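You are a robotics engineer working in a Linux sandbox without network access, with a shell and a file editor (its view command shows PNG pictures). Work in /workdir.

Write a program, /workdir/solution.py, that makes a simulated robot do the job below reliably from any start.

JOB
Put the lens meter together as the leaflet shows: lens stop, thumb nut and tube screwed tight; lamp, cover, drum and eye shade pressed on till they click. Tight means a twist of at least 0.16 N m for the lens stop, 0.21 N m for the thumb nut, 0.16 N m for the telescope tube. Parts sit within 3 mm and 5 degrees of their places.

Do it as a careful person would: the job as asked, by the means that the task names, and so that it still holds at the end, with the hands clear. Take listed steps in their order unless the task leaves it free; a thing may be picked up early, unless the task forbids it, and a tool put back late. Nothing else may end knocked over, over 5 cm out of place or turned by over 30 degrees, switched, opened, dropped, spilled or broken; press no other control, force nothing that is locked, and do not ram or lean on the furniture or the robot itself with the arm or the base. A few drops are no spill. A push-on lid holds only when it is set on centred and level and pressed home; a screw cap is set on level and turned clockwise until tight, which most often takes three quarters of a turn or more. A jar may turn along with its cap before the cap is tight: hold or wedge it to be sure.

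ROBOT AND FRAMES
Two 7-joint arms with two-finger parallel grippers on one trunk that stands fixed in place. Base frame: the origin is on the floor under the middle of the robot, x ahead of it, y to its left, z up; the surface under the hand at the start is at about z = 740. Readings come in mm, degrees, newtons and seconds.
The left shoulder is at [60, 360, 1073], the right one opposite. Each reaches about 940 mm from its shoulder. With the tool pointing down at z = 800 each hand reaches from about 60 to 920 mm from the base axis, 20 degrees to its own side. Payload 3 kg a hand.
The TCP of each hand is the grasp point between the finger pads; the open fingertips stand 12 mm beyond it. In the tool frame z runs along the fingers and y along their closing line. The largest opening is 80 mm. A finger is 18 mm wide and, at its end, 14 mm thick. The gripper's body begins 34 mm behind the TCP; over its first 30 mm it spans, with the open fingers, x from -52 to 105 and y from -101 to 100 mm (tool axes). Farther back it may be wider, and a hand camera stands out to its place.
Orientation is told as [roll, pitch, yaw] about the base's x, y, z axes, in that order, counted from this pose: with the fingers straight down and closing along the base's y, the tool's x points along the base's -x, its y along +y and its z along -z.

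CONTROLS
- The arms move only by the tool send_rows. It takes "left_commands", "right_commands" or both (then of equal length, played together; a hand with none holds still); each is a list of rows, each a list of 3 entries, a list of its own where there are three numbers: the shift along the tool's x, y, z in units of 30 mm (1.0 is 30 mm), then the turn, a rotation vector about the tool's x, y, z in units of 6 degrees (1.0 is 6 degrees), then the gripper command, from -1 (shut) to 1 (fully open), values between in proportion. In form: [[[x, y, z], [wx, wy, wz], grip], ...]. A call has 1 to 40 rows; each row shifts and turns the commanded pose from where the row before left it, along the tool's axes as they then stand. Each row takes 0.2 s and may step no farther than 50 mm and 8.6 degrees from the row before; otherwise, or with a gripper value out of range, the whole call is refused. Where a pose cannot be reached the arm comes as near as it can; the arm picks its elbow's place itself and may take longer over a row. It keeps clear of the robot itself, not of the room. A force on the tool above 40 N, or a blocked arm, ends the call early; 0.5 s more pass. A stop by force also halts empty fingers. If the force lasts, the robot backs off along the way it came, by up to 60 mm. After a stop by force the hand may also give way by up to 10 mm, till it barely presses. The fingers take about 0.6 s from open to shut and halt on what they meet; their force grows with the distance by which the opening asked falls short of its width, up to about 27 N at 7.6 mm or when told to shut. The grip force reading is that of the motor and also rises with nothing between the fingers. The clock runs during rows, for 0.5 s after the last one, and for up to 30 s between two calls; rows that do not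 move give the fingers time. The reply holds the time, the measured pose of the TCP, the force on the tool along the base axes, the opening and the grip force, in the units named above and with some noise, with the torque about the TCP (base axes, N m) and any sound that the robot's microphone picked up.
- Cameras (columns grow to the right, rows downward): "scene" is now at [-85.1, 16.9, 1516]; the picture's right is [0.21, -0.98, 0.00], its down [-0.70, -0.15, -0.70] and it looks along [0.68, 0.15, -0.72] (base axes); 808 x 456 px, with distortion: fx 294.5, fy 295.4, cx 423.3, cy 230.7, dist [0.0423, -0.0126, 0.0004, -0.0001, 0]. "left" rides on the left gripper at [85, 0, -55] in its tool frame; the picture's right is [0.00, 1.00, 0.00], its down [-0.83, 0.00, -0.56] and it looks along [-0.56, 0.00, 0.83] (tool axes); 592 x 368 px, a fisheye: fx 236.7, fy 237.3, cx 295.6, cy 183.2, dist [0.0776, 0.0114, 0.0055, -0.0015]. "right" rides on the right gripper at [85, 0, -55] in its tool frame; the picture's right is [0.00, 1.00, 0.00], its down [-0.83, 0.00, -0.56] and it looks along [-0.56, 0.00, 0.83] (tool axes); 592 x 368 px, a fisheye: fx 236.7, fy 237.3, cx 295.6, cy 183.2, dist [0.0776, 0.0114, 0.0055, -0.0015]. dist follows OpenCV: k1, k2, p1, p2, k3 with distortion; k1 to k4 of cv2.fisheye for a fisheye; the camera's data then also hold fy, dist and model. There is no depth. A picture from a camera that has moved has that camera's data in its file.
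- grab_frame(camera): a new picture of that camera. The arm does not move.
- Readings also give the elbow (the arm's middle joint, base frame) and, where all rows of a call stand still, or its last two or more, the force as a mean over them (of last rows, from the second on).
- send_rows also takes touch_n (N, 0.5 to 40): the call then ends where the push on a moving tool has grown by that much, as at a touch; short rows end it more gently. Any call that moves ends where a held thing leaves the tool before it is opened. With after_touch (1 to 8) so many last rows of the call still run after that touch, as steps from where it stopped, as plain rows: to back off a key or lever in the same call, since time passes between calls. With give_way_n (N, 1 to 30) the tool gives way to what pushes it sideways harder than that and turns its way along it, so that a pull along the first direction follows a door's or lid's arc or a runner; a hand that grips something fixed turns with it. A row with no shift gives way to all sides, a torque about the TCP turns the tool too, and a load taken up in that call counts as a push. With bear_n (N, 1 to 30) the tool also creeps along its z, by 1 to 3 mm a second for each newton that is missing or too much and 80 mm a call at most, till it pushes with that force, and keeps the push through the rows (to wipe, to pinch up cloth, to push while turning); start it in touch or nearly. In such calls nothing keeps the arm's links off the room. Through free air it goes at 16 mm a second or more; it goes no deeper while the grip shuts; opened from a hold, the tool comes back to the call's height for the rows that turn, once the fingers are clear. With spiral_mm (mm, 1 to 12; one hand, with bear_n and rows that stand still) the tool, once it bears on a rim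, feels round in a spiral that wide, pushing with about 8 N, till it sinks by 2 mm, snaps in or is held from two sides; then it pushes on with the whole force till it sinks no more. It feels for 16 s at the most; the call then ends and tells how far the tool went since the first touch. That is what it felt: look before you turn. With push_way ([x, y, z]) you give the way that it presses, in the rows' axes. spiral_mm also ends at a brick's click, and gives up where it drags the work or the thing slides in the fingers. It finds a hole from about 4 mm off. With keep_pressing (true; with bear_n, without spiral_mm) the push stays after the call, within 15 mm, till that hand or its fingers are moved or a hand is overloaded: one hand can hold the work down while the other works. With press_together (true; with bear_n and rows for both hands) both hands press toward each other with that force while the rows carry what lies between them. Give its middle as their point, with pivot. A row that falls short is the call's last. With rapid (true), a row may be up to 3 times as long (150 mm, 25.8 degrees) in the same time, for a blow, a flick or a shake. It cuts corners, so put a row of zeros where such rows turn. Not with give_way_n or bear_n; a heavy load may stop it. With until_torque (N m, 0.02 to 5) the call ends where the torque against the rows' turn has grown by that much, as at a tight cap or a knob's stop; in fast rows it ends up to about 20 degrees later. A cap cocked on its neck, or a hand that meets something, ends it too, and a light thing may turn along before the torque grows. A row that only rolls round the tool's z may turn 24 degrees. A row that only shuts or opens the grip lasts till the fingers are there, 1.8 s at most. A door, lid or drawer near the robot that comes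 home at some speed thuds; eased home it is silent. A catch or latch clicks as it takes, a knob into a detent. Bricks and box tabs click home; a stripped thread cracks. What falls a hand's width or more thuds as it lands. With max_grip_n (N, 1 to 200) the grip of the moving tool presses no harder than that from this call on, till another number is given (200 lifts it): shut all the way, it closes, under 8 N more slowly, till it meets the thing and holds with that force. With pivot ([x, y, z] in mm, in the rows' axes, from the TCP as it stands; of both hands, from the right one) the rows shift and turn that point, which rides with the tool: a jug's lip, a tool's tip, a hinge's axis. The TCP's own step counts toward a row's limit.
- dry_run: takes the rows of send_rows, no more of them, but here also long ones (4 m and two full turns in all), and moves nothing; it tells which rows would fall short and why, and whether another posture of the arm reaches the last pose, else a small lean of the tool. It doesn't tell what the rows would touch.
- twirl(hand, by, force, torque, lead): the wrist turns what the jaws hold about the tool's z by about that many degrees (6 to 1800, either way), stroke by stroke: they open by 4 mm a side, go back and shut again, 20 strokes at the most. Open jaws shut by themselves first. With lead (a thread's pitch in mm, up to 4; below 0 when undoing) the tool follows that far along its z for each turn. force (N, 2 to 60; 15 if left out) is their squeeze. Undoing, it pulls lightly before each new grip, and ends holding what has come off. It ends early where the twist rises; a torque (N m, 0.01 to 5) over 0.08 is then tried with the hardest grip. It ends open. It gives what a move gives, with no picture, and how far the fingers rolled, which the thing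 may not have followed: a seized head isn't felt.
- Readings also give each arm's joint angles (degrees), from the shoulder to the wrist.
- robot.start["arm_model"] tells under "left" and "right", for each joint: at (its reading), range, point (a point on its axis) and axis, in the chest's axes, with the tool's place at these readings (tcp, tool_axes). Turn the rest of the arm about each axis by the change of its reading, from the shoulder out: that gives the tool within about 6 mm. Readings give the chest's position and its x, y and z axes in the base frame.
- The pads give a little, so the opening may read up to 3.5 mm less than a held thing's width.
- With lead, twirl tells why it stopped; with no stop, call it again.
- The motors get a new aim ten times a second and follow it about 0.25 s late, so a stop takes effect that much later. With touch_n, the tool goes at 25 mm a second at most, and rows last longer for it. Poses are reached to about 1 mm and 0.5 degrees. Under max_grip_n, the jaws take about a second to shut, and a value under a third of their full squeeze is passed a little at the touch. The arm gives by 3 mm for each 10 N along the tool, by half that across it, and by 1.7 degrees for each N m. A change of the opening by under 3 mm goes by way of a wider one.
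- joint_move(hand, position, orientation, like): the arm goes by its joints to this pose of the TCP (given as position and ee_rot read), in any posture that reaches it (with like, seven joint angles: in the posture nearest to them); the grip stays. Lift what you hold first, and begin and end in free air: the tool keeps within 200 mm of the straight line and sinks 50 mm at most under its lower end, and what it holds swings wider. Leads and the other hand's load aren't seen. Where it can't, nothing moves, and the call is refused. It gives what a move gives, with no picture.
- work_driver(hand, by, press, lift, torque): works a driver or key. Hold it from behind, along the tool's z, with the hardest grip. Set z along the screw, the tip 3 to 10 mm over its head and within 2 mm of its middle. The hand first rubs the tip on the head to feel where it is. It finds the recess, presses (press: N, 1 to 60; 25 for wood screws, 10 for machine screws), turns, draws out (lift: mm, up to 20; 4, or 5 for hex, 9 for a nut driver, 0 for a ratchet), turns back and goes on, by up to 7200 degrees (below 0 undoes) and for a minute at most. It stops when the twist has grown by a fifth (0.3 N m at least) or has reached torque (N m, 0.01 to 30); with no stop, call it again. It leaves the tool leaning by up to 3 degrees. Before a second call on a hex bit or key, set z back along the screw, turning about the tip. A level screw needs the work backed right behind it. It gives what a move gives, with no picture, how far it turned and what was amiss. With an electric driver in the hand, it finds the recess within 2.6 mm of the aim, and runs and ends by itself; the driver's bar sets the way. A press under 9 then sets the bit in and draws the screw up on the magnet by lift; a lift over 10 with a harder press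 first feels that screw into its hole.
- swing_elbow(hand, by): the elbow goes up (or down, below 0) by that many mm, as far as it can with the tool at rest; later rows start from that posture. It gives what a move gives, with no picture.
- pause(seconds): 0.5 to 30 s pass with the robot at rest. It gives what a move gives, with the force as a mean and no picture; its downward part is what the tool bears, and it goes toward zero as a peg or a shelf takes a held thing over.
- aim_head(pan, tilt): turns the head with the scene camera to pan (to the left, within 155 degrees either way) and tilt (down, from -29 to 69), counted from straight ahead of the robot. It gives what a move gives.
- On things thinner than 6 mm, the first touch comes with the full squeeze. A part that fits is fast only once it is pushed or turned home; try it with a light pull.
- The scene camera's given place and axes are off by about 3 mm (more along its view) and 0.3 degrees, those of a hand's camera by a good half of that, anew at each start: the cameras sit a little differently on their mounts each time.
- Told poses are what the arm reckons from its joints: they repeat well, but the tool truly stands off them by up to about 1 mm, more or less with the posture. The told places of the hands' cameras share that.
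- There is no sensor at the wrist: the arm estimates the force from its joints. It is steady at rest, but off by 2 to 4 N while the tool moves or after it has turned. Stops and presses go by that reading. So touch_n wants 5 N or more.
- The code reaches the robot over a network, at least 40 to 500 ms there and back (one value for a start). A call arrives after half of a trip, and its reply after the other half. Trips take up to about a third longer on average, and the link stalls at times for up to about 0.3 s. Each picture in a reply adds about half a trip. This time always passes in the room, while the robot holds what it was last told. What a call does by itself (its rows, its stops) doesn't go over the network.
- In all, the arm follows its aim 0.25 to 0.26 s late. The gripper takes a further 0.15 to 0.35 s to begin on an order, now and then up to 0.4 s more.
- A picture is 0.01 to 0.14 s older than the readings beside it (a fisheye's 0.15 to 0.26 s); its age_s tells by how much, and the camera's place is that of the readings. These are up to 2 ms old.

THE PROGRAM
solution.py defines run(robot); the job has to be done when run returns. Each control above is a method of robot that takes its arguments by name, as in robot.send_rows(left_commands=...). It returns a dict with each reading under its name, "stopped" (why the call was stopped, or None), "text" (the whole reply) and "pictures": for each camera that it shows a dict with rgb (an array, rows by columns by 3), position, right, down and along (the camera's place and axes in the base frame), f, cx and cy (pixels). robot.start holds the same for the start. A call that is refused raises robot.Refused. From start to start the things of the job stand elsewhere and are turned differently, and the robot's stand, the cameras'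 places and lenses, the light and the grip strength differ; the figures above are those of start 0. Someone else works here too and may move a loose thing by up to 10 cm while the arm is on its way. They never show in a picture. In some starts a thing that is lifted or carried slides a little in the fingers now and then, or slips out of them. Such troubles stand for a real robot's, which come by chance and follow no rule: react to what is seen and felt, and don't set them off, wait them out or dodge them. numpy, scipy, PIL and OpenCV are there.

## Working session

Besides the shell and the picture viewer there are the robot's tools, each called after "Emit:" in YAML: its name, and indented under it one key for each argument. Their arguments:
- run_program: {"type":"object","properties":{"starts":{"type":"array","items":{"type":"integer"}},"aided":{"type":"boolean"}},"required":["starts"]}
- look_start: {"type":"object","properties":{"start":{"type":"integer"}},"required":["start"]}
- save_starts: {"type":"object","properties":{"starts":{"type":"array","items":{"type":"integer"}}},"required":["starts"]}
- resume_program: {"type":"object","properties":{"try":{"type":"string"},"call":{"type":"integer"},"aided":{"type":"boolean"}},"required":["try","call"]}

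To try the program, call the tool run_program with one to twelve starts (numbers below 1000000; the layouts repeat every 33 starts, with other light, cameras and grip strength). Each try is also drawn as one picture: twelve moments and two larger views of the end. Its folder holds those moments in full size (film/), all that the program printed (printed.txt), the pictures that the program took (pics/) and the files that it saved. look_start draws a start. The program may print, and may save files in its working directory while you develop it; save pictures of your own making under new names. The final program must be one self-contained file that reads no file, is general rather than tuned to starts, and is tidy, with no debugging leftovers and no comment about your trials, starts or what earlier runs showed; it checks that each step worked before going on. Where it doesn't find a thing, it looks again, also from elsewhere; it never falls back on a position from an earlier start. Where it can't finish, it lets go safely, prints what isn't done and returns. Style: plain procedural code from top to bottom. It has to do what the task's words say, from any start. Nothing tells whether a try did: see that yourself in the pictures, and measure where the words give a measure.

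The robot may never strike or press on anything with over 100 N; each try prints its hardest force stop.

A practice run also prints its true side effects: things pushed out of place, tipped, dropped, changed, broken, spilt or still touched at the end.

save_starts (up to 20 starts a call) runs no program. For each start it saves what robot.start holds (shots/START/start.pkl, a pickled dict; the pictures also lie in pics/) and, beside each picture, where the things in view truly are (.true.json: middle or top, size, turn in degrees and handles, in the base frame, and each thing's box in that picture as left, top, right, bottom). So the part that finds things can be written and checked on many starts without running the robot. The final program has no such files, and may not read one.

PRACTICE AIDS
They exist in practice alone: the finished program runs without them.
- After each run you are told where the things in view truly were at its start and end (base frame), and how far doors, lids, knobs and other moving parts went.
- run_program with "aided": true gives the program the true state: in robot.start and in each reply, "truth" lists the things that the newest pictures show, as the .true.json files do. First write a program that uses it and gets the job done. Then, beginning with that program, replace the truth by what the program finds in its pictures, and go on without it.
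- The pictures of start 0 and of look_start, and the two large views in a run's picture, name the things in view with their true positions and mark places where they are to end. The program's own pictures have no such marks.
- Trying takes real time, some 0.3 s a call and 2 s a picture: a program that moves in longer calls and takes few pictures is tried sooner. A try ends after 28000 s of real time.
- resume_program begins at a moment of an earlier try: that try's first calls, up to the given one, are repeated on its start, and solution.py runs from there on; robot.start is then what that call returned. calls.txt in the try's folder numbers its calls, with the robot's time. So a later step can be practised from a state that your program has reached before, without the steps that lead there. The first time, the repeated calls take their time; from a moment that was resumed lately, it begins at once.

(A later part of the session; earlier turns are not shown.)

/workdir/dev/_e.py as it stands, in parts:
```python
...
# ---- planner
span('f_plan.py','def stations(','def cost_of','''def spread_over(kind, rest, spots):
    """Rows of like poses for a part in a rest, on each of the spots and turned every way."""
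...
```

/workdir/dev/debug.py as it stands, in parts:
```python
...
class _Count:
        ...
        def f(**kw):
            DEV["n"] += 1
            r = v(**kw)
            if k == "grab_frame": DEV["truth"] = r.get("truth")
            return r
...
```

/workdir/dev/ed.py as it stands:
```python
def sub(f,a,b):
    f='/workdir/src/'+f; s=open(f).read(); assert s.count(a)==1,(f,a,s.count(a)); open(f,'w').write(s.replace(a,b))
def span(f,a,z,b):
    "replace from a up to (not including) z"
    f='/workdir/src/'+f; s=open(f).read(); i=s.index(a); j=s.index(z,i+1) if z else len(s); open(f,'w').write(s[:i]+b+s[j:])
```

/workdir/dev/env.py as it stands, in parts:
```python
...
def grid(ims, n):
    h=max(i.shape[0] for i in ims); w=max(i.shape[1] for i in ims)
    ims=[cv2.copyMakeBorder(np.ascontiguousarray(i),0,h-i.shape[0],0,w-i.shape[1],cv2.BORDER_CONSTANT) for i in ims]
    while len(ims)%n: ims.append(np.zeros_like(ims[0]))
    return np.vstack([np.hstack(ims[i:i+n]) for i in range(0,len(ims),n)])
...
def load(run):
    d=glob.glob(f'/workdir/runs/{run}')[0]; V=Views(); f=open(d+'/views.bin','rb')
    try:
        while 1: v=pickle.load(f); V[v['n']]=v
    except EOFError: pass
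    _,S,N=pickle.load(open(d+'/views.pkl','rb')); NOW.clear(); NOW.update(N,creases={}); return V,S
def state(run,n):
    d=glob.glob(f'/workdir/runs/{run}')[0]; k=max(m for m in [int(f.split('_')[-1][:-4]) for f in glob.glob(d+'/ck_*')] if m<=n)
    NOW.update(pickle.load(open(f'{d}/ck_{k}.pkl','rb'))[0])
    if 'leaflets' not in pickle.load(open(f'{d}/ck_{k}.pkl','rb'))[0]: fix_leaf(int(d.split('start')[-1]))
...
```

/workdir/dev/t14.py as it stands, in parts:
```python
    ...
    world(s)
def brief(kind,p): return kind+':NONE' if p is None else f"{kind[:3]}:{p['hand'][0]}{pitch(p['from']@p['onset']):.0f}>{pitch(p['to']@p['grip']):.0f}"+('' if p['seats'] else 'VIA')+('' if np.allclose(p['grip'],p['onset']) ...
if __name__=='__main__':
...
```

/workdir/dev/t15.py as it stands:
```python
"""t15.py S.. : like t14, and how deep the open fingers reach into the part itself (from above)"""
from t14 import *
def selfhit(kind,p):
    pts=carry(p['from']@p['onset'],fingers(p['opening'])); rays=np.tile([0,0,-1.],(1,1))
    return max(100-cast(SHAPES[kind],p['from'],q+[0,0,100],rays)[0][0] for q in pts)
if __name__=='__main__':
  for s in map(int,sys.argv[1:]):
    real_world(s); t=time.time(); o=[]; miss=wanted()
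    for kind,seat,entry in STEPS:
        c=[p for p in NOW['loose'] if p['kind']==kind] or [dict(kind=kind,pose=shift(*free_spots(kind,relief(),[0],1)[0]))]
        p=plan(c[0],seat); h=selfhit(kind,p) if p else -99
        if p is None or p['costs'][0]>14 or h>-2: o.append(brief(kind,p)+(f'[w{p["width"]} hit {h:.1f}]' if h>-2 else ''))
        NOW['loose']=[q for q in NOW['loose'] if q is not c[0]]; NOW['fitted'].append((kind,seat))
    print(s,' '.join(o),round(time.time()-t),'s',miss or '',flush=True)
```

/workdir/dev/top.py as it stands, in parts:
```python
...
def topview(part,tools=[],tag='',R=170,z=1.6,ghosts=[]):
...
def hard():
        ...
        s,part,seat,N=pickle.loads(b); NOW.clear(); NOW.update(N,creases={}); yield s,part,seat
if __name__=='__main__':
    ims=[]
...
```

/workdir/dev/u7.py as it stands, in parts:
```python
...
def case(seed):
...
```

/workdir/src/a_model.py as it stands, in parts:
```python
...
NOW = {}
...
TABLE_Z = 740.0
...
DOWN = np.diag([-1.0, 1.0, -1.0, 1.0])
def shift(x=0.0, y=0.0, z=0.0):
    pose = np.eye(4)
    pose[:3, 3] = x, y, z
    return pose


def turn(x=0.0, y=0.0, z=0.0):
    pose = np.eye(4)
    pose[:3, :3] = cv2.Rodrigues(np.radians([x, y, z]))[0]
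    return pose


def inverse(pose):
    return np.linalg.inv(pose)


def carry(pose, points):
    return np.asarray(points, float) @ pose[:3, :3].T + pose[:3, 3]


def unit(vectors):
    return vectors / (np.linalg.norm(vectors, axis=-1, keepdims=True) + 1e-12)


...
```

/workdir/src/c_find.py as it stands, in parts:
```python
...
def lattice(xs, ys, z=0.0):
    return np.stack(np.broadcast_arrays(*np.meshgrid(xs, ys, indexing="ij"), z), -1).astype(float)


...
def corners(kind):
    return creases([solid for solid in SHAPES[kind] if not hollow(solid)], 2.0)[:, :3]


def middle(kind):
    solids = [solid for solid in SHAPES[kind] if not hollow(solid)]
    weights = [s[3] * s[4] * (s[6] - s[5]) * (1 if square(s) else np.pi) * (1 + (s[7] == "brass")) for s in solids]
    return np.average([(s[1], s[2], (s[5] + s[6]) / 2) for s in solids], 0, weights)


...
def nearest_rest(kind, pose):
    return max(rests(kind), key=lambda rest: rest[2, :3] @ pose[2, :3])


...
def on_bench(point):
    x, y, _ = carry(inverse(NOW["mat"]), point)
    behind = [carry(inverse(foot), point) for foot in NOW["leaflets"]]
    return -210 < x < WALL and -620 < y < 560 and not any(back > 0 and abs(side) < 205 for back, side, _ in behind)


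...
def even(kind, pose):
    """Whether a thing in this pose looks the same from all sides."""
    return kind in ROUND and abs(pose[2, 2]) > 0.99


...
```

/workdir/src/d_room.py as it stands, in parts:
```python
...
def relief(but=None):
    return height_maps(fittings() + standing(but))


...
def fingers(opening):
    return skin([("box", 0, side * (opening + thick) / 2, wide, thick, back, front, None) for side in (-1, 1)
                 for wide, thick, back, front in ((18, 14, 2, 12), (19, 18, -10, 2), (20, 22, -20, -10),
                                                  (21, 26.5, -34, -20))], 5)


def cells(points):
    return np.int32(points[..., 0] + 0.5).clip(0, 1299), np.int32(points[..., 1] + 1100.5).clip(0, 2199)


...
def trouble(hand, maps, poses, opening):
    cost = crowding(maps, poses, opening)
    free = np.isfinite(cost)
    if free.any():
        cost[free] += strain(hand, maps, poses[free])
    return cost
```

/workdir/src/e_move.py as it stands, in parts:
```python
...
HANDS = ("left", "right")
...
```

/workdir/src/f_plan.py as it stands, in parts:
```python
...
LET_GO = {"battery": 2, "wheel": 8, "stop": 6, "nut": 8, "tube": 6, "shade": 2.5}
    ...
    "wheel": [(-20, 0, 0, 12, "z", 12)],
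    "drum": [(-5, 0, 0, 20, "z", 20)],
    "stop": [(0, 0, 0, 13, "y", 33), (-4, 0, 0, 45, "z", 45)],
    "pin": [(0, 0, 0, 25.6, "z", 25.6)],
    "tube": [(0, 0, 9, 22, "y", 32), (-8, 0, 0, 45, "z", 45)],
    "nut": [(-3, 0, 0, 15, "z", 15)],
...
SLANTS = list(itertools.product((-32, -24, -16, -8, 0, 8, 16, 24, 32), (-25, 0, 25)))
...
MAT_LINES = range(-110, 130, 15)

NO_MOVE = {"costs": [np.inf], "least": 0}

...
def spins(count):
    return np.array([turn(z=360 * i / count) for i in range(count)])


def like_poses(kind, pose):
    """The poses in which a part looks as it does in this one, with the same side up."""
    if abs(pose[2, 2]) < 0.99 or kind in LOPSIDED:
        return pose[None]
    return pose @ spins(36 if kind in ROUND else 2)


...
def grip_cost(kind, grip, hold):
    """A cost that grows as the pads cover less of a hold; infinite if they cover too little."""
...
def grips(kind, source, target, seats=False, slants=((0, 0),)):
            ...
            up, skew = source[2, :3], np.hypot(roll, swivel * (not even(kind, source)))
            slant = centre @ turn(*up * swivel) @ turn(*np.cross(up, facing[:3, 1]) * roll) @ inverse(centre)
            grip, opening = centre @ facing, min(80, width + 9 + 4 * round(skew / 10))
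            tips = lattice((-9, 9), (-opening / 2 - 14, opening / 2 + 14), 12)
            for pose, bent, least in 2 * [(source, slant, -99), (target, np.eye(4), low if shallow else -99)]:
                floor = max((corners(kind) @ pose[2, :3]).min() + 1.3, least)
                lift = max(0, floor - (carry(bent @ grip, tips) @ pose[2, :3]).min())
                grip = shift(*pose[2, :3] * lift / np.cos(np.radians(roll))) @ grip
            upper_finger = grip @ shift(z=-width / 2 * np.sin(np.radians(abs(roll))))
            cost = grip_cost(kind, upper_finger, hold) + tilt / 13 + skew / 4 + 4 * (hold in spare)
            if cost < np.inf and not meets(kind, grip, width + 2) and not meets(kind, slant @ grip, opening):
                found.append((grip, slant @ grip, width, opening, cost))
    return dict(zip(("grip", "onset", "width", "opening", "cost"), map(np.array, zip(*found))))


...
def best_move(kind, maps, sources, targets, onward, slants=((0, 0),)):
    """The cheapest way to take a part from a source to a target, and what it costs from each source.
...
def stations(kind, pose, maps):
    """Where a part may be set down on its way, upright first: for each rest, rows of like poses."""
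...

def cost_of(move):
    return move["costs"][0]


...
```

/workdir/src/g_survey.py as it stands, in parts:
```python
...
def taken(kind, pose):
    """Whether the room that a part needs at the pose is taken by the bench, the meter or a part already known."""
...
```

```bash
cd /workdir/dev && python - <<'E'
from ed import *
sub('f_plan.py','''shift(z=-width / 2 * np.sin(np.radians(abs(roll))))''','''shift(z=min(0, 2.5 - width / 2 * np.sin(np.radians(abs(roll)))))''')
span('f_plan.py','def cost_of(move):',None,'''def onward_costs(kind, maps, sources, goals):
    return np.min([best_move(kind, maps, sources, *goal)["costs"] for goal in goals], 0)


def behind(points):
    """Tool poses with the shut fingers just behind points, to push them along x over z = 0; and their costs."""
    poses, costs = [], []
    for yaw, roll, lean in itertools.product(range(0, 360, 30), (-20, 0, 20), range(-48, 49, 16)):
        facing = turn(z=yaw) @ turn(x=roll) @ turn(y=lean) @ DOWN
        tips = carry(facing, fingers(2))
        tips = tips[tips[:, 2] < tips[:, 2].min() + points[:, 2].max()]
        front = tips[tips[:, 0] > tips[:, 0].max() - 1].mean(0)
        poses.append(shift(points[:, 0].min() - front[0] - 6, -front[1], 2 - tips[:, 2].min()) @ facing)
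        costs.append(3 * (yaw % 90 > 0) + np.hypot(roll, lean) / 13)
    return np.array(poses), np.array(costs)


def best_shove(kind, pose, maps, goals):
    """The cheapest way to slide a part over the bench with shut fingers, to where it can be taken."""
    points, centre, with_part = carry(pose, corners(kind)), carry(pose, middle(kind)), relief()
    east, north = pose[:2, abs(pose[2, :3]).argmin()]
    inner, shoves = points + 3 * unit(centre - points), []
    for spin in spins(12 if even(kind, pose) else 4):
        frame = shift(*centre[:2], TABLE_Z) @ turn(z=np.degrees(np.arctan2(north, east))) @ spin
        starts, awkward = behind(carry(inverse(frame), points))
        starts, costs = frame @ starts, np.zeros((len(HANDS), len(starts)))
        for distance in range(0, 121, 10):
            step = shift(*frame[:3, 0] * distance)
            for hand, row in zip(HANDS, costs):
                free = np.isfinite(row)
                if free.any():
                    row[free] = np.maximum(row[free], trouble(hand, maps if distance else with_part, step @ starts[free], 2))
            under = maps[0][cells(carry(step, np.vstack([inner, centre + frame[:3, 0] * 0])))]
            if np.isinf(costs).all() or abs(under - TABLE_Z).max() > 1 or not on_bench(carry(step, centre)):
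                break
            if distance in (40, 80, 120) and carry(inverse(NOW["mat"]) @ step, centre)[0] > MAT_LINES[0]:
                hand, start = np.unravel_index((costs + awkward).argmin(), costs.shape)
                shoves.append({"costs": [(costs + awkward).min()], "hand": HANDS[hand], "start": starts[start], "step": step})
    if shoves:
        ends = np.array([like_poses(kind, shove["step"] @ pose) for shove in shoves])
        for shove, onward in zip(shoves, onward_costs(kind, maps, ends, goals)):
            shove["costs"][0] += SHOVE_COST + np.linalg.norm(shove["step"][:3, 3]) / 30 + onward
    return min([NO_MOVE, *shoves], key=cost_of)


def cost_of(move):
    return move["costs"][0]


def plan(part, seat, due=True):
    """The best move of a part: to its seat if it is due, or to a rest from where it gets there; else None."""
    kind, pose, maps = part["kind"], part["pose"], relief(but=part)
    here = like_poses(kind, pose)[None]
    goals = [(like_poses(kind, NOW["base"] @ shift(*seat) @ shift(z=LET_GO.get(kind, 0)))[None], None)]
    lies_flat = nearest_rest(kind, pose)[2, :3] @ pose[2, :3] > 0.9995
    best = best_move(kind, maps, here, *goals[0]) if due and lies_flat else NO_MOVE
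    if not cost_of(best) < min(best["least"] + 5, 11):
        for there in stations(kind, pose, maps):
            goals.append((there, 3 + onward_costs(kind, maps, there, goals)))
            best = min(best, best_move(kind, maps, here, *goals[-1]), key=cost_of)
    if cost_of(best) > 24 and goals[1:]:
        best = min(best, best_move(kind, maps, here, *goals[-1], SLANTS), best_shove(kind, pose, maps, goals),
                   key=cost_of)
    return best if cost_of(best) < np.inf else None
''')
sub('f_plan.py','''NO_MOVE =''','''SHOVE_COST = 0
NO_MOVE =''')
s=open('t14.py').read()
s=s.replace("def brief(kind,p): return kind+':NONE' if p is None else ","def brief(kind,p): return kind+':NONE' if p is None else f\"{kind[:3]}:SHOVE{p['hand'][0]}{p['step'][:2,3].round()}({p['costs'][0]:.0f})\" if 'step' in p else ")
open('t14.py','w').write(s)
s=open('top.py').read()
s=s[:s.index("if __name__")]+'''def planview(part,seat,tag,z=1.4):
    t=time.time(); p=plan(part,seat); tag=f"{tag} {brief(part['kind'],p)} {time.time()-t:.0f}s"; print(tag,flush=True)
    if p is None: return topview(part,[],tag,z=z)
    if 'step' in p: return topview(part,[(p['start'],2)],tag,z=z,ghosts=[p['step']@part['pose']])
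    return topview(part,[(p['from']@p['onset'],p['opening'])],tag,z=z)
if __name__=='__main__':
    cv2.imwrite('/workdir/tmp/a.png',grid([planview(part,seat,s) for s,part,seat in hard()],4))
'''
open('top.py','w').write(s)
s=open('t15.py').read()
s=s.replace("if p else -99","if p and 'from' in p else -99").replace("h>-2","h>-1")
open('t15.py','w').write(s)
E
export OMP_NUM_THREADS=1; (python u7.py 0 150 > ../tmp/u7a.txt 2>&1 &); python top.py
```

```text
11 pin:l-58>-58VIA[-0. -0. 25.](21) 37s
14 pad:SHOVEl[39. -8.](23) 14s
18 arm:r24>24VIA(10) 1s
21 bat:r24>24VIA[16.  0.  0.](22) 43s
21 dru:l-41>-41(14) 4s
22 arm:r-8>-8VIA(14) 1s
25 pin:r0>-0VIA[-31.  -7.  24.](25) 38s
28 tab:l-24>-24(15) 1s
29 tab:l16>16VIA[-16.   3. -25.](22) 9s
30 tab:l-0>-0VIA[-16.   3. -25.](20) 9s
```

View /workdir/tmp/a.png

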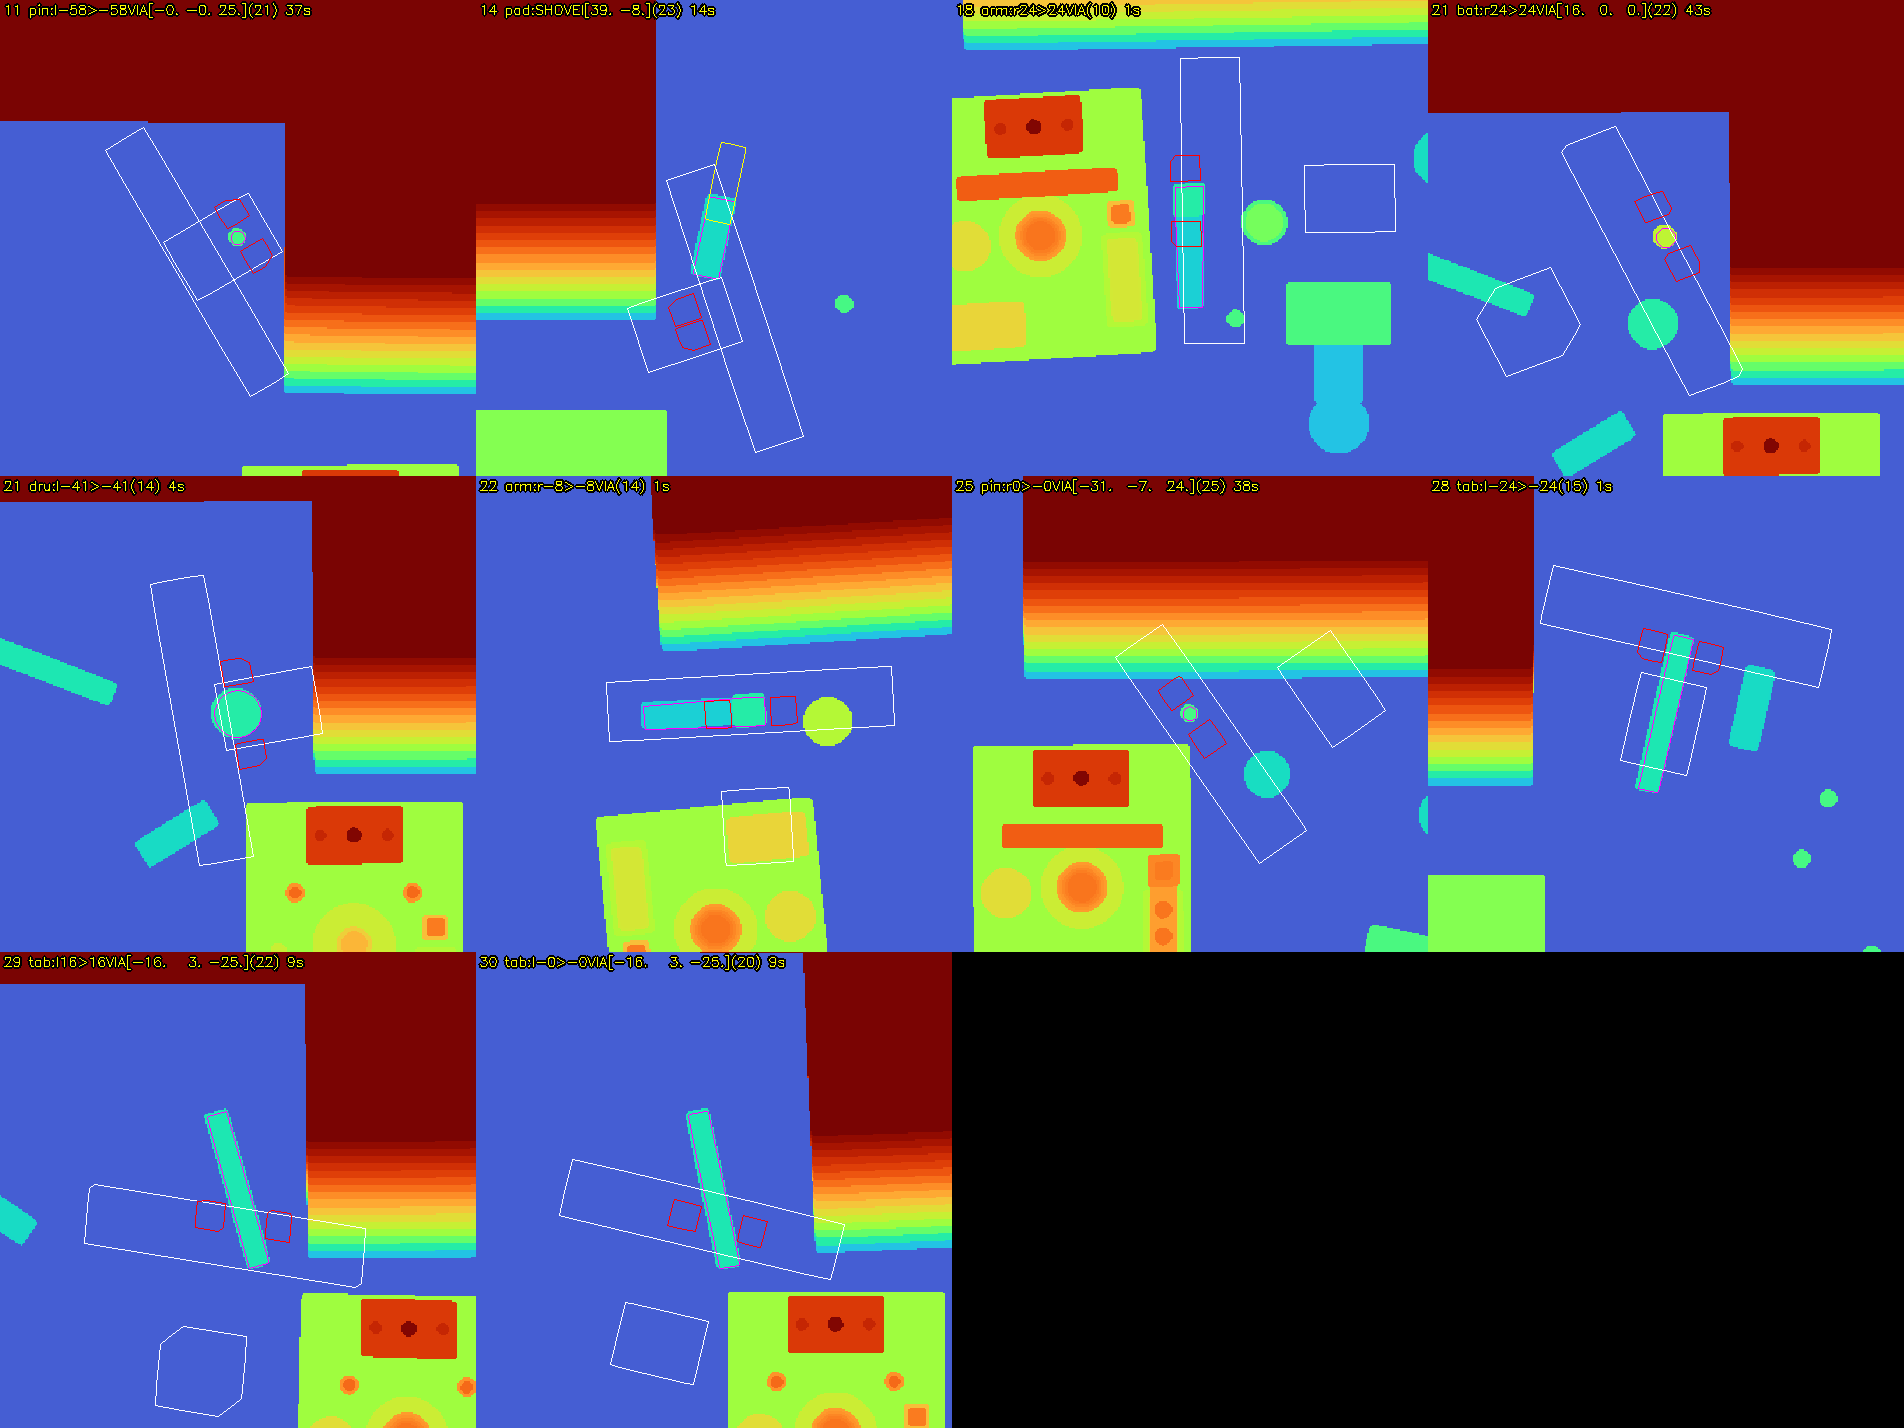

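```bash
cd /workdir/dev && python - <<'E'
from ed import *
span('f_plan.py','            upper_finger =','            if cost < np.inf and','''            shut = carry(slant @ grip, lattice((-9, 9), (-width / 2, width / 2), 12)) @ up
            if roll and shut.min(0).max() > max(np.dot([(x, y, low + 1.5), (x, y, high - 1.5)], up)):
                continue
            cost = grip_cost(kind, grip, hold) + tilt / 13 + skew / 4 + 4 * (hold in spare)
''')
E
export OMP_NUM_THREADS=1; timeout 560 python u7.py 150 150 > ../tmp/u7b.txt 2>&1; wc -l ../tmp/u7?.txt; grep -hE "NONE|SHOVE|Error" ../tmp/u7?.txt
```

```text
   63 ../tmp/u7a.txt
   60 ../tmp/u7b.txt
  123 total
33 29 table:NONE mat [254. 112.   7.] base [-119.  197.    7.] up [-0. -1.  0.] [578. -61.] 8
38 8 pad:NONE mat [228.  93.   9.] base [-80. 200.   9.] up [-1.  0.  0.] [628. -10.] 4
42 2 bri:SHOVEr[-78. -18.](22) mat [  26. -212.   36.] base [170. -49.  36.] up [1. 0. 0.] [628.  89.] 5
205 17 eyepiece:NONE mat [133. -85.  15.] base [ 97. 116.  15.] up [-1.  0.  0.] [628. -11.] 8
```

```bash
cd /workdir/dev && cat > _t.py <<'E'
from top import *
from u7 import case
ims=[]
for seed in map(int,sys.argv[1:]):
    s,p,seat=case(seed); ims.append(planview(p,seat,seed))
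cv2.imwrite('/workdir/tmp/a.png',grid(ims,4))
E
OMP_NUM_THREADS=1 python _t.py 33 38 42 205
```

```text
33 table:NONE 8s
38 pad:NONE 5s
42 bri:SHOVEr[-78. -18.](22) 5s
205 eyepiece:NONE 8s
```

View /workdir/tmp/a.png

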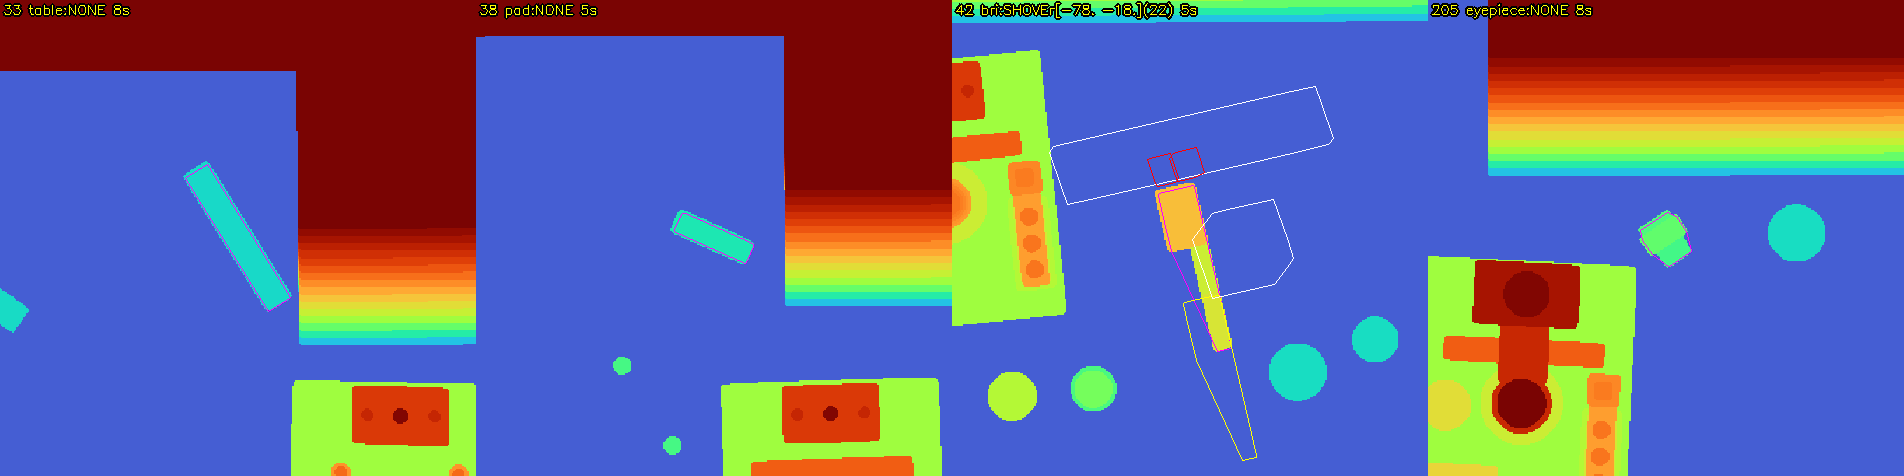

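```bash
cd /workdir/dev && python - <<'E'
from ed import *
span('f_plan.py','def onward_costs(',None,'''def behind(points):
    """Tool poses with the shut fingers just behind points, to push them along x over z = 0; and what they cost."""
    poses, costs, rear = [], [], points[abs(points[:, 1]) < 15, 0].min()
    for yaw, roll, lean in itertools.product(range(0, 360, 15), (-20, 0, 20), range(-48, 49, 16)):
        facing = turn(z=yaw) @ turn(x=roll) @ turn(y=lean) @ DOWN
        tips = carry(facing, fingers(2))
        tips = tips[tips[:, 2] < tips[:, 2].min() + points[:, 2].max()]
        front = tips[tips[:, 0] > tips[:, 0].max() - 1].mean(0)
        poses.append(shift(rear - front[0] - 5, -front[1], 2 - tips[:, 2].min()) @ facing)
        costs.append(2 * (yaw % 90 > 0) + np.hypot(roll, lean) / 13)
    return np.array(poses), np.array(costs)


def best_shove(kind, pose, maps):
    """The best way to slide a part with shut fingers to a more open place of the bench."""
    points, centre, with_part = carry(pose, corners(kind)), carry(pose, middle(kind)), relief()
    points = np.linspace(points, points[::-1], 12).reshape(-1, 3)
    hemmed = cv2.GaussianBlur(np.clip(abs(maps[0] - TABLE_Z), 0, 100), (0, 0), 60)
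    best = NO_MOVE
    for frame in shift(*centre[:2], TABLE_Z) @ spins(24):
        starts, awkward = behind(carry(inverse(frame), points))
        costs = np.array([trouble(hand, with_part, frame @ starts, 2) for hand in HANDS])
        for distance in range(10, 101, 10):
            step, free = shift(*frame[:3, 0] * distance), np.isfinite(costs).any(0)
            under = maps[0][cells(carry(step, points + 3 * unit(centre - points)))]
            if not free.any() or abs(under - TABLE_Z).max() > 1 or not on_bench(carry(step, centre)):
                break
            there = [trouble(hand, maps, step @ frame @ starts[free], 2) for hand in HANDS]
            costs[:, free] = np.maximum(costs[:, free], there)
            gain = hemmed[cells(centre)] - hemmed[cells(carry(step, centre))]
            total = SHOVE_COST + costs + awkward + distance / 30 + hemmed[cells(carry(step, centre))] / 2
            if gain > 4 and distance > 20 and total.min() < cost_of(best):
                hand, start = np.unravel_index(total.argmin(), total.shape)
                best = {"costs": [total.min()], "hand": HANDS[hand], "start": frame @ starts[start], "step": step}
    return best


def cost_of(move):
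    return move["costs"][0]


def plan(part, seat, due=True):
    """The best move of a part: to its seat if it is due, or to a rest from where it gets there; else None."""
    kind, pose, maps = part["kind"], part["pose"], relief(but=part)
    here = like_poses(kind, pose)[None]
    goals = [(like_poses(kind, NOW["base"] @ shift(*seat) @ shift(z=LET_GO.get(kind, 0)))[None], None)]
    lies_flat = nearest_rest(kind, pose)[2, :3] @ pose[2, :3] > 0.9995
    best = best_move(kind, maps, here, *goals[0]) if due and lies_flat else NO_MOVE
    if not cost_of(best) < min(best["least"] + 5, 11):
        for there in stations(kind, pose, maps):
            goals.append((there, 3 + np.min([best_move(kind, maps, there, *goal)["costs"] for goal in goals], 0)))
            best = min(best, best_move(kind, maps, here, *goals[-1]), key=cost_of)
    if cost_of(best) > 24 and goals[1:]:
        best = min(best, best_move(kind, maps, here, *goals[-1], SLANTS), key=cost_of)
    if cost_of(best) > SHOVE_COST:
        best = min(best, best_shove(kind, pose, maps), key=cost_of)
    return best if cost_of(best) < np.inf else None
''')
sub('f_plan.py','SHOVE_COST = 0','SHOVE_COST = 20')
sub('f_plan.py','''    "drum": [(-5, 0, 0, 20, "z", 20)],
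''','''    "cover": [(x, y, 0, 22.8, "z", 22.8) for x, y in ((0, -9), (0, 9), (-21, 0), (21, 0))],
    "drum": [(-5, 0, 0, 20, "z", 20)],
''')
sub('f_plan.py','''    "pin": [(0, 0, 0, 25.6, "z", 25.6)],
''','''    "pad": [(0, y, 0, 14.6, "z", 14.6) for y in (0, -21, 21)],
    "pin": [(0, 0, 0, 25.6, "z", 25.6)],
    "bridge": [(x, -10, 0, 26, "z", 26) for x in (-26, 26)],
''')
E
cat > _t2.py <<'E'
from top import *
from u7 import case
ims=[]
def one(part,tag):
    t=time.time(); p=best_shove(part['kind'],part['pose'],relief(but=part)); p=p if 'step' in p else None
    tag=f"{tag} {brief(part['kind'],p)} {time.time()-t:.0f}s"; print(tag,flush=True)
    ims.append(topview(part,[(p['start'],2)] if p else [],tag,z=1.1,ghosts=[p['step']@part['pose']] if p else []))
for seed in (33,38,205):
    s,p,seat=case(seed); one(p,seed)
for s,part,seat in hard(): one(part,s)
load('026_start117'); state('026_start117',345); print([p['kind'] for p in NOW['loose']])
for n in sorted(int(f.split('_')[-1][:-4]) for f in glob.glob('/workdir/runs/026_start117/ck_*')):
    state('026_start117',n); c=[p for p in NOW['loose'] if p['kind']=='arm']
    if n>266 and c: print(n); one(c[0],'117'); break
cv2.imwrite('/workdir/tmp/a.png',grid(ims,5))
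E
OMP_NUM_THREADS=1 python _t2.py
```

```text
33 table:NONE 14s
38 pad:NONE 16s
205 eyepiece:NONE 16s
11 pin:NONE 15s
14 pad:SHOVEl[ 42. -42.](38) 17s
18 arm:NONE 16s
21 battery:NONE 15s
21 dru:SHOVEl[15. 26.](38) 16s
22 arm:NONE 16s
25 pin:NONE 15s
28 table:NONE 20s
29 table:NONE 18s
30 tab:SHOVEl[ 0. 60.](31) 17s
['bridge', 'shade', 'pin', 'nut', 'pin', 'tube', 'eyepiece', 'pin']
```

View /workdir/tmp/a.png

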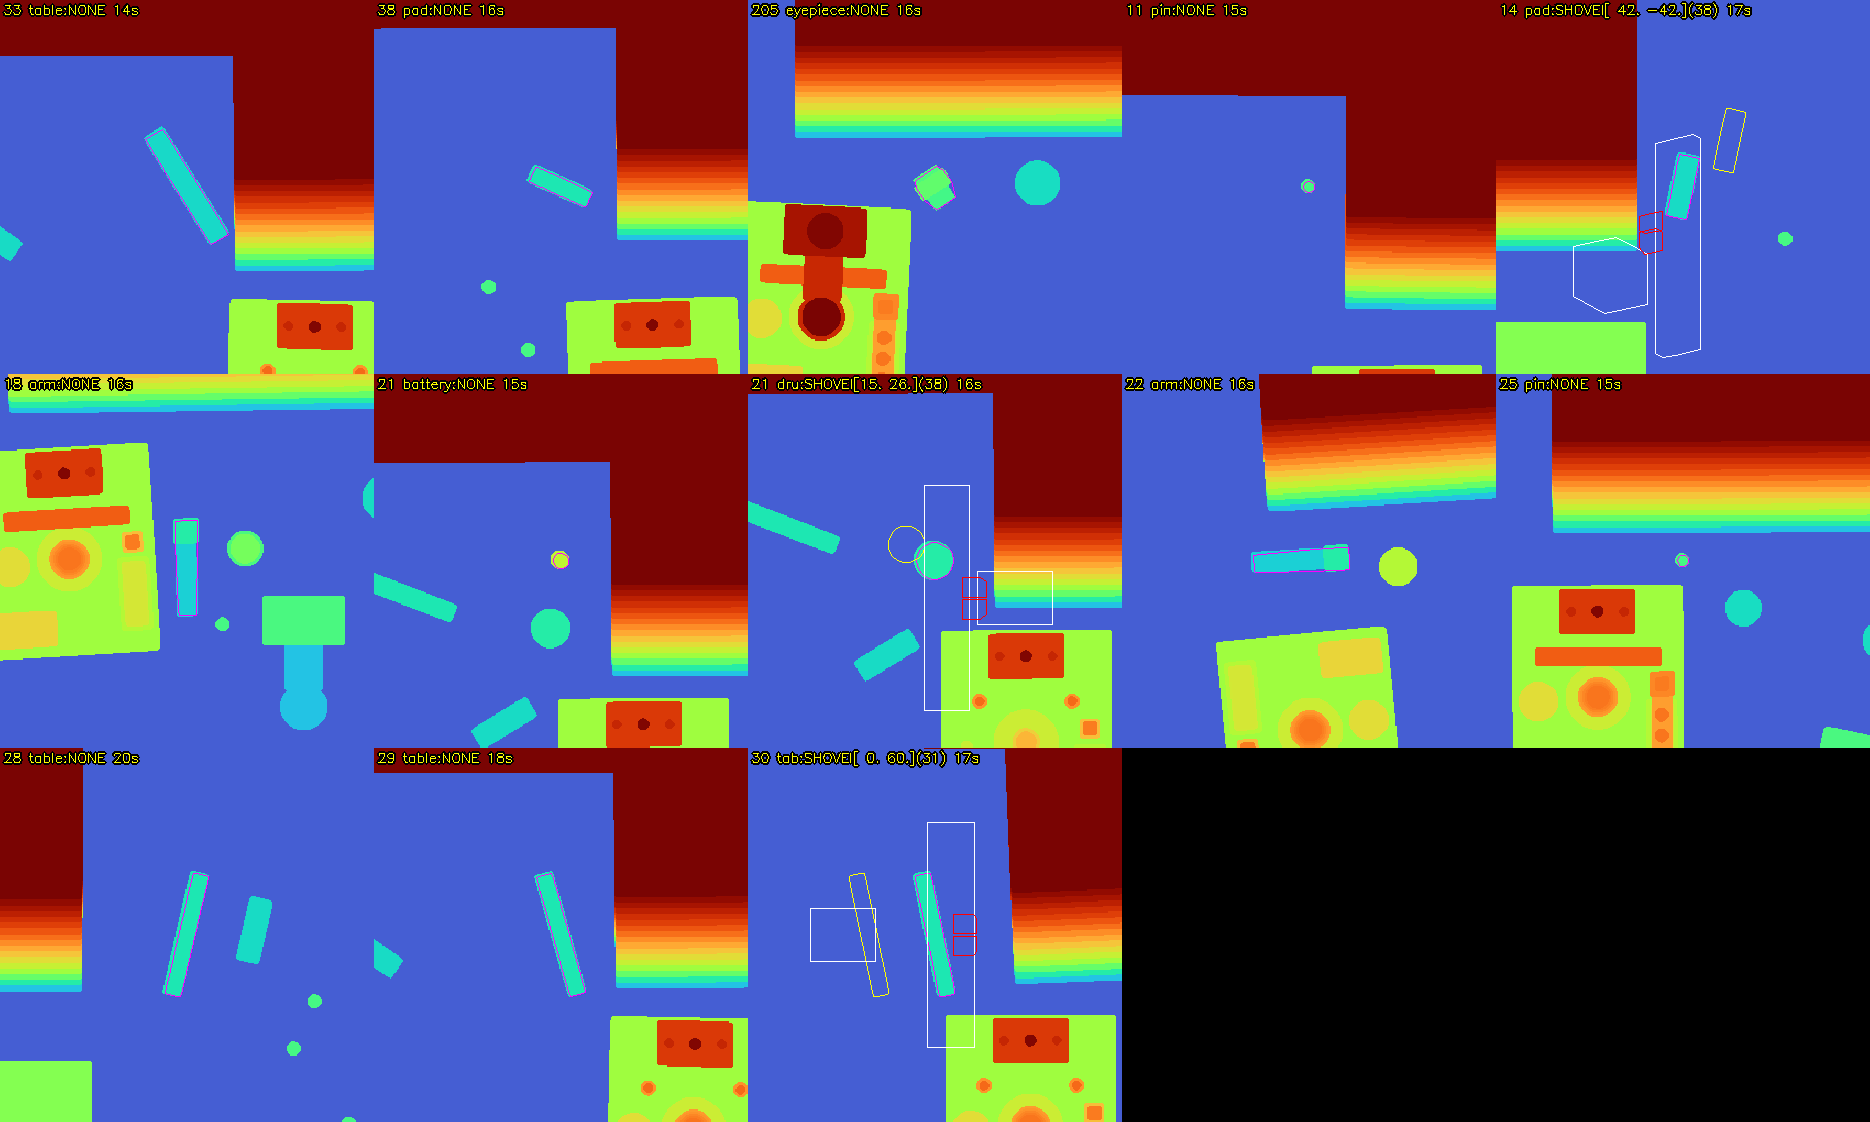

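```bash
cd /workdir/dev && python - <<'E'
from ed import *
span('f_plan.py','def behind(points):','def cost_of(move):','''def behind(points, opening):
    """Tool poses with a finger just behind points, to push them along x over z = 0; and what they cost."""
    poses, costs, rear, both = [], [], points[abs(points[:, 1]) < 12, 0].min(), fingers(opening)
    for yaw, roll, lean in itertools.product(range(0, 360, 15), (-34, -20, 0, 20, 34), range(-48, 49, 12)):
        facing = turn(z=yaw) @ turn(x=roll) @ turn(y=lean) @ DOWN
        tips = carry(facing, both)
        tips = tips[tips[:, 2] < tips[:, 2].min() + points[:, 2].max()]
        front = tips[tips[:, 0] > tips[:, 0].max() - 1].mean(0)
        poses.append(shift(rear - front[0] - 5, -front[1], 2 - tips[:, 2].min()) @ facing)
        costs.append(2 * (yaw % 90 > 0) + np.hypot(roll, lean) / 13)
    return np.array(poses), np.array(costs)


def best_shove(kind, pose, maps):
    """The best way to slide a part with a finger to a more open place of the bench."""
    points, centre, with_part = carry(pose, corners(kind)), carry(pose, middle(kind)), relief()
    points = np.linspace(points, points[::-1], 12).reshape(-1, 3)
    hemmed = cv2.GaussianBlur(np.clip(abs(maps[0] - TABLE_Z), 0, 100), (0, 0), 60)
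    best = NO_MOVE
    for frame, opening in itertools.product(shift(*centre[:2], TABLE_Z) @ spins(24), (2, 80)):
        starts, awkward = behind(carry(inverse(frame), points), opening)
        costs = np.array([trouble(hand, with_part, frame @ starts, opening) for hand in HANDS])
        for distance in range(10, 101, 10):
            step, free = shift(*frame[:3, 0] * distance), np.isfinite(costs).any(0)
            under = maps[0][cells(carry(step, points + 3 * unit(centre - points)))]
            if not free.any() or abs(under - TABLE_Z).max() > 1 or not on_bench(carry(step, centre)):
                break
            there = [trouble(hand, maps, step @ frame @ starts[free], opening) for hand in HANDS]
            costs[:, free] = np.maximum(costs[:, free], there)
            gain = hemmed[cells(centre)] - hemmed[cells(carry(step, centre))]
            total = SHOVE_COST + costs + awkward + distance / 30 + hemmed[cells(carry(step, centre))] / 2
            if gain > 2 and distance > 20 and total.min() < cost_of(best):
                hand, start = np.unravel_index(total.argmin(), total.shape)
                best = {"costs": [total.min()], "hand": HANDS[hand], "start": frame @ starts[start], "step": step, "opening": opening}
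    return best


''')
E
sed -i "s/(p\['start'\],2)/(p['start'],p['opening'])/" _t2.py top.py
OMP_NUM_THREADS=1 python _t2.py > ../tmp/e.txt 2>&1 &
cd /workdir/dev; OMP_NUM_THREADS=1 timeout 570 python u7.py 300 150 > ../tmp/u7b.txt 2>&1; cat ../tmp/e.txt;  wc -l ../tmp/u7?.txt; grep -hE "NONE|SHOVE|Error" ../tmp/u7?.txt
```

```text
33 table:NONE 57s
38 pad:SHOVEl[-30.   0.](34) 46s
205 eyepiece:NONE 44s
11 pin:NONE 46s
14 pad:SHOVEl[-50.   0.](33) 58s
18 arm:SHOVEr[-50.   0.](34) 56s
21 bat:SHOVEl[20. 35.](39) 53s
21 drum:NONE 51s
22 arm:SHOVEr[-13.  48.](33) 56s
25 pin:NONE 47s
  110 ../tmp/u7a.txt
   11 ../tmp/u7b.txt
  121 total
33 29 table:NONE mat [254. 112.   7.] base [-119.  197.    7.] up [-0. -1.  0.] [578. -61.] 8
38 8 pad:NONE mat [228.  93.   9.] base [-80. 200.   9.] up [-1.  0.  0.] [628. -10.] 4
42 2 bri:SHOVEr[-78. -18.](22) mat [  26. -212.   36.] base [170. -49.  36.] up [1. 0. 0.] [628.  89.] 5
109 18 arm:NONE mat [   6. -116.    9.] base [102. -50.   9.] up [1.   0.03 0.  ] [628. -12.] 5
```

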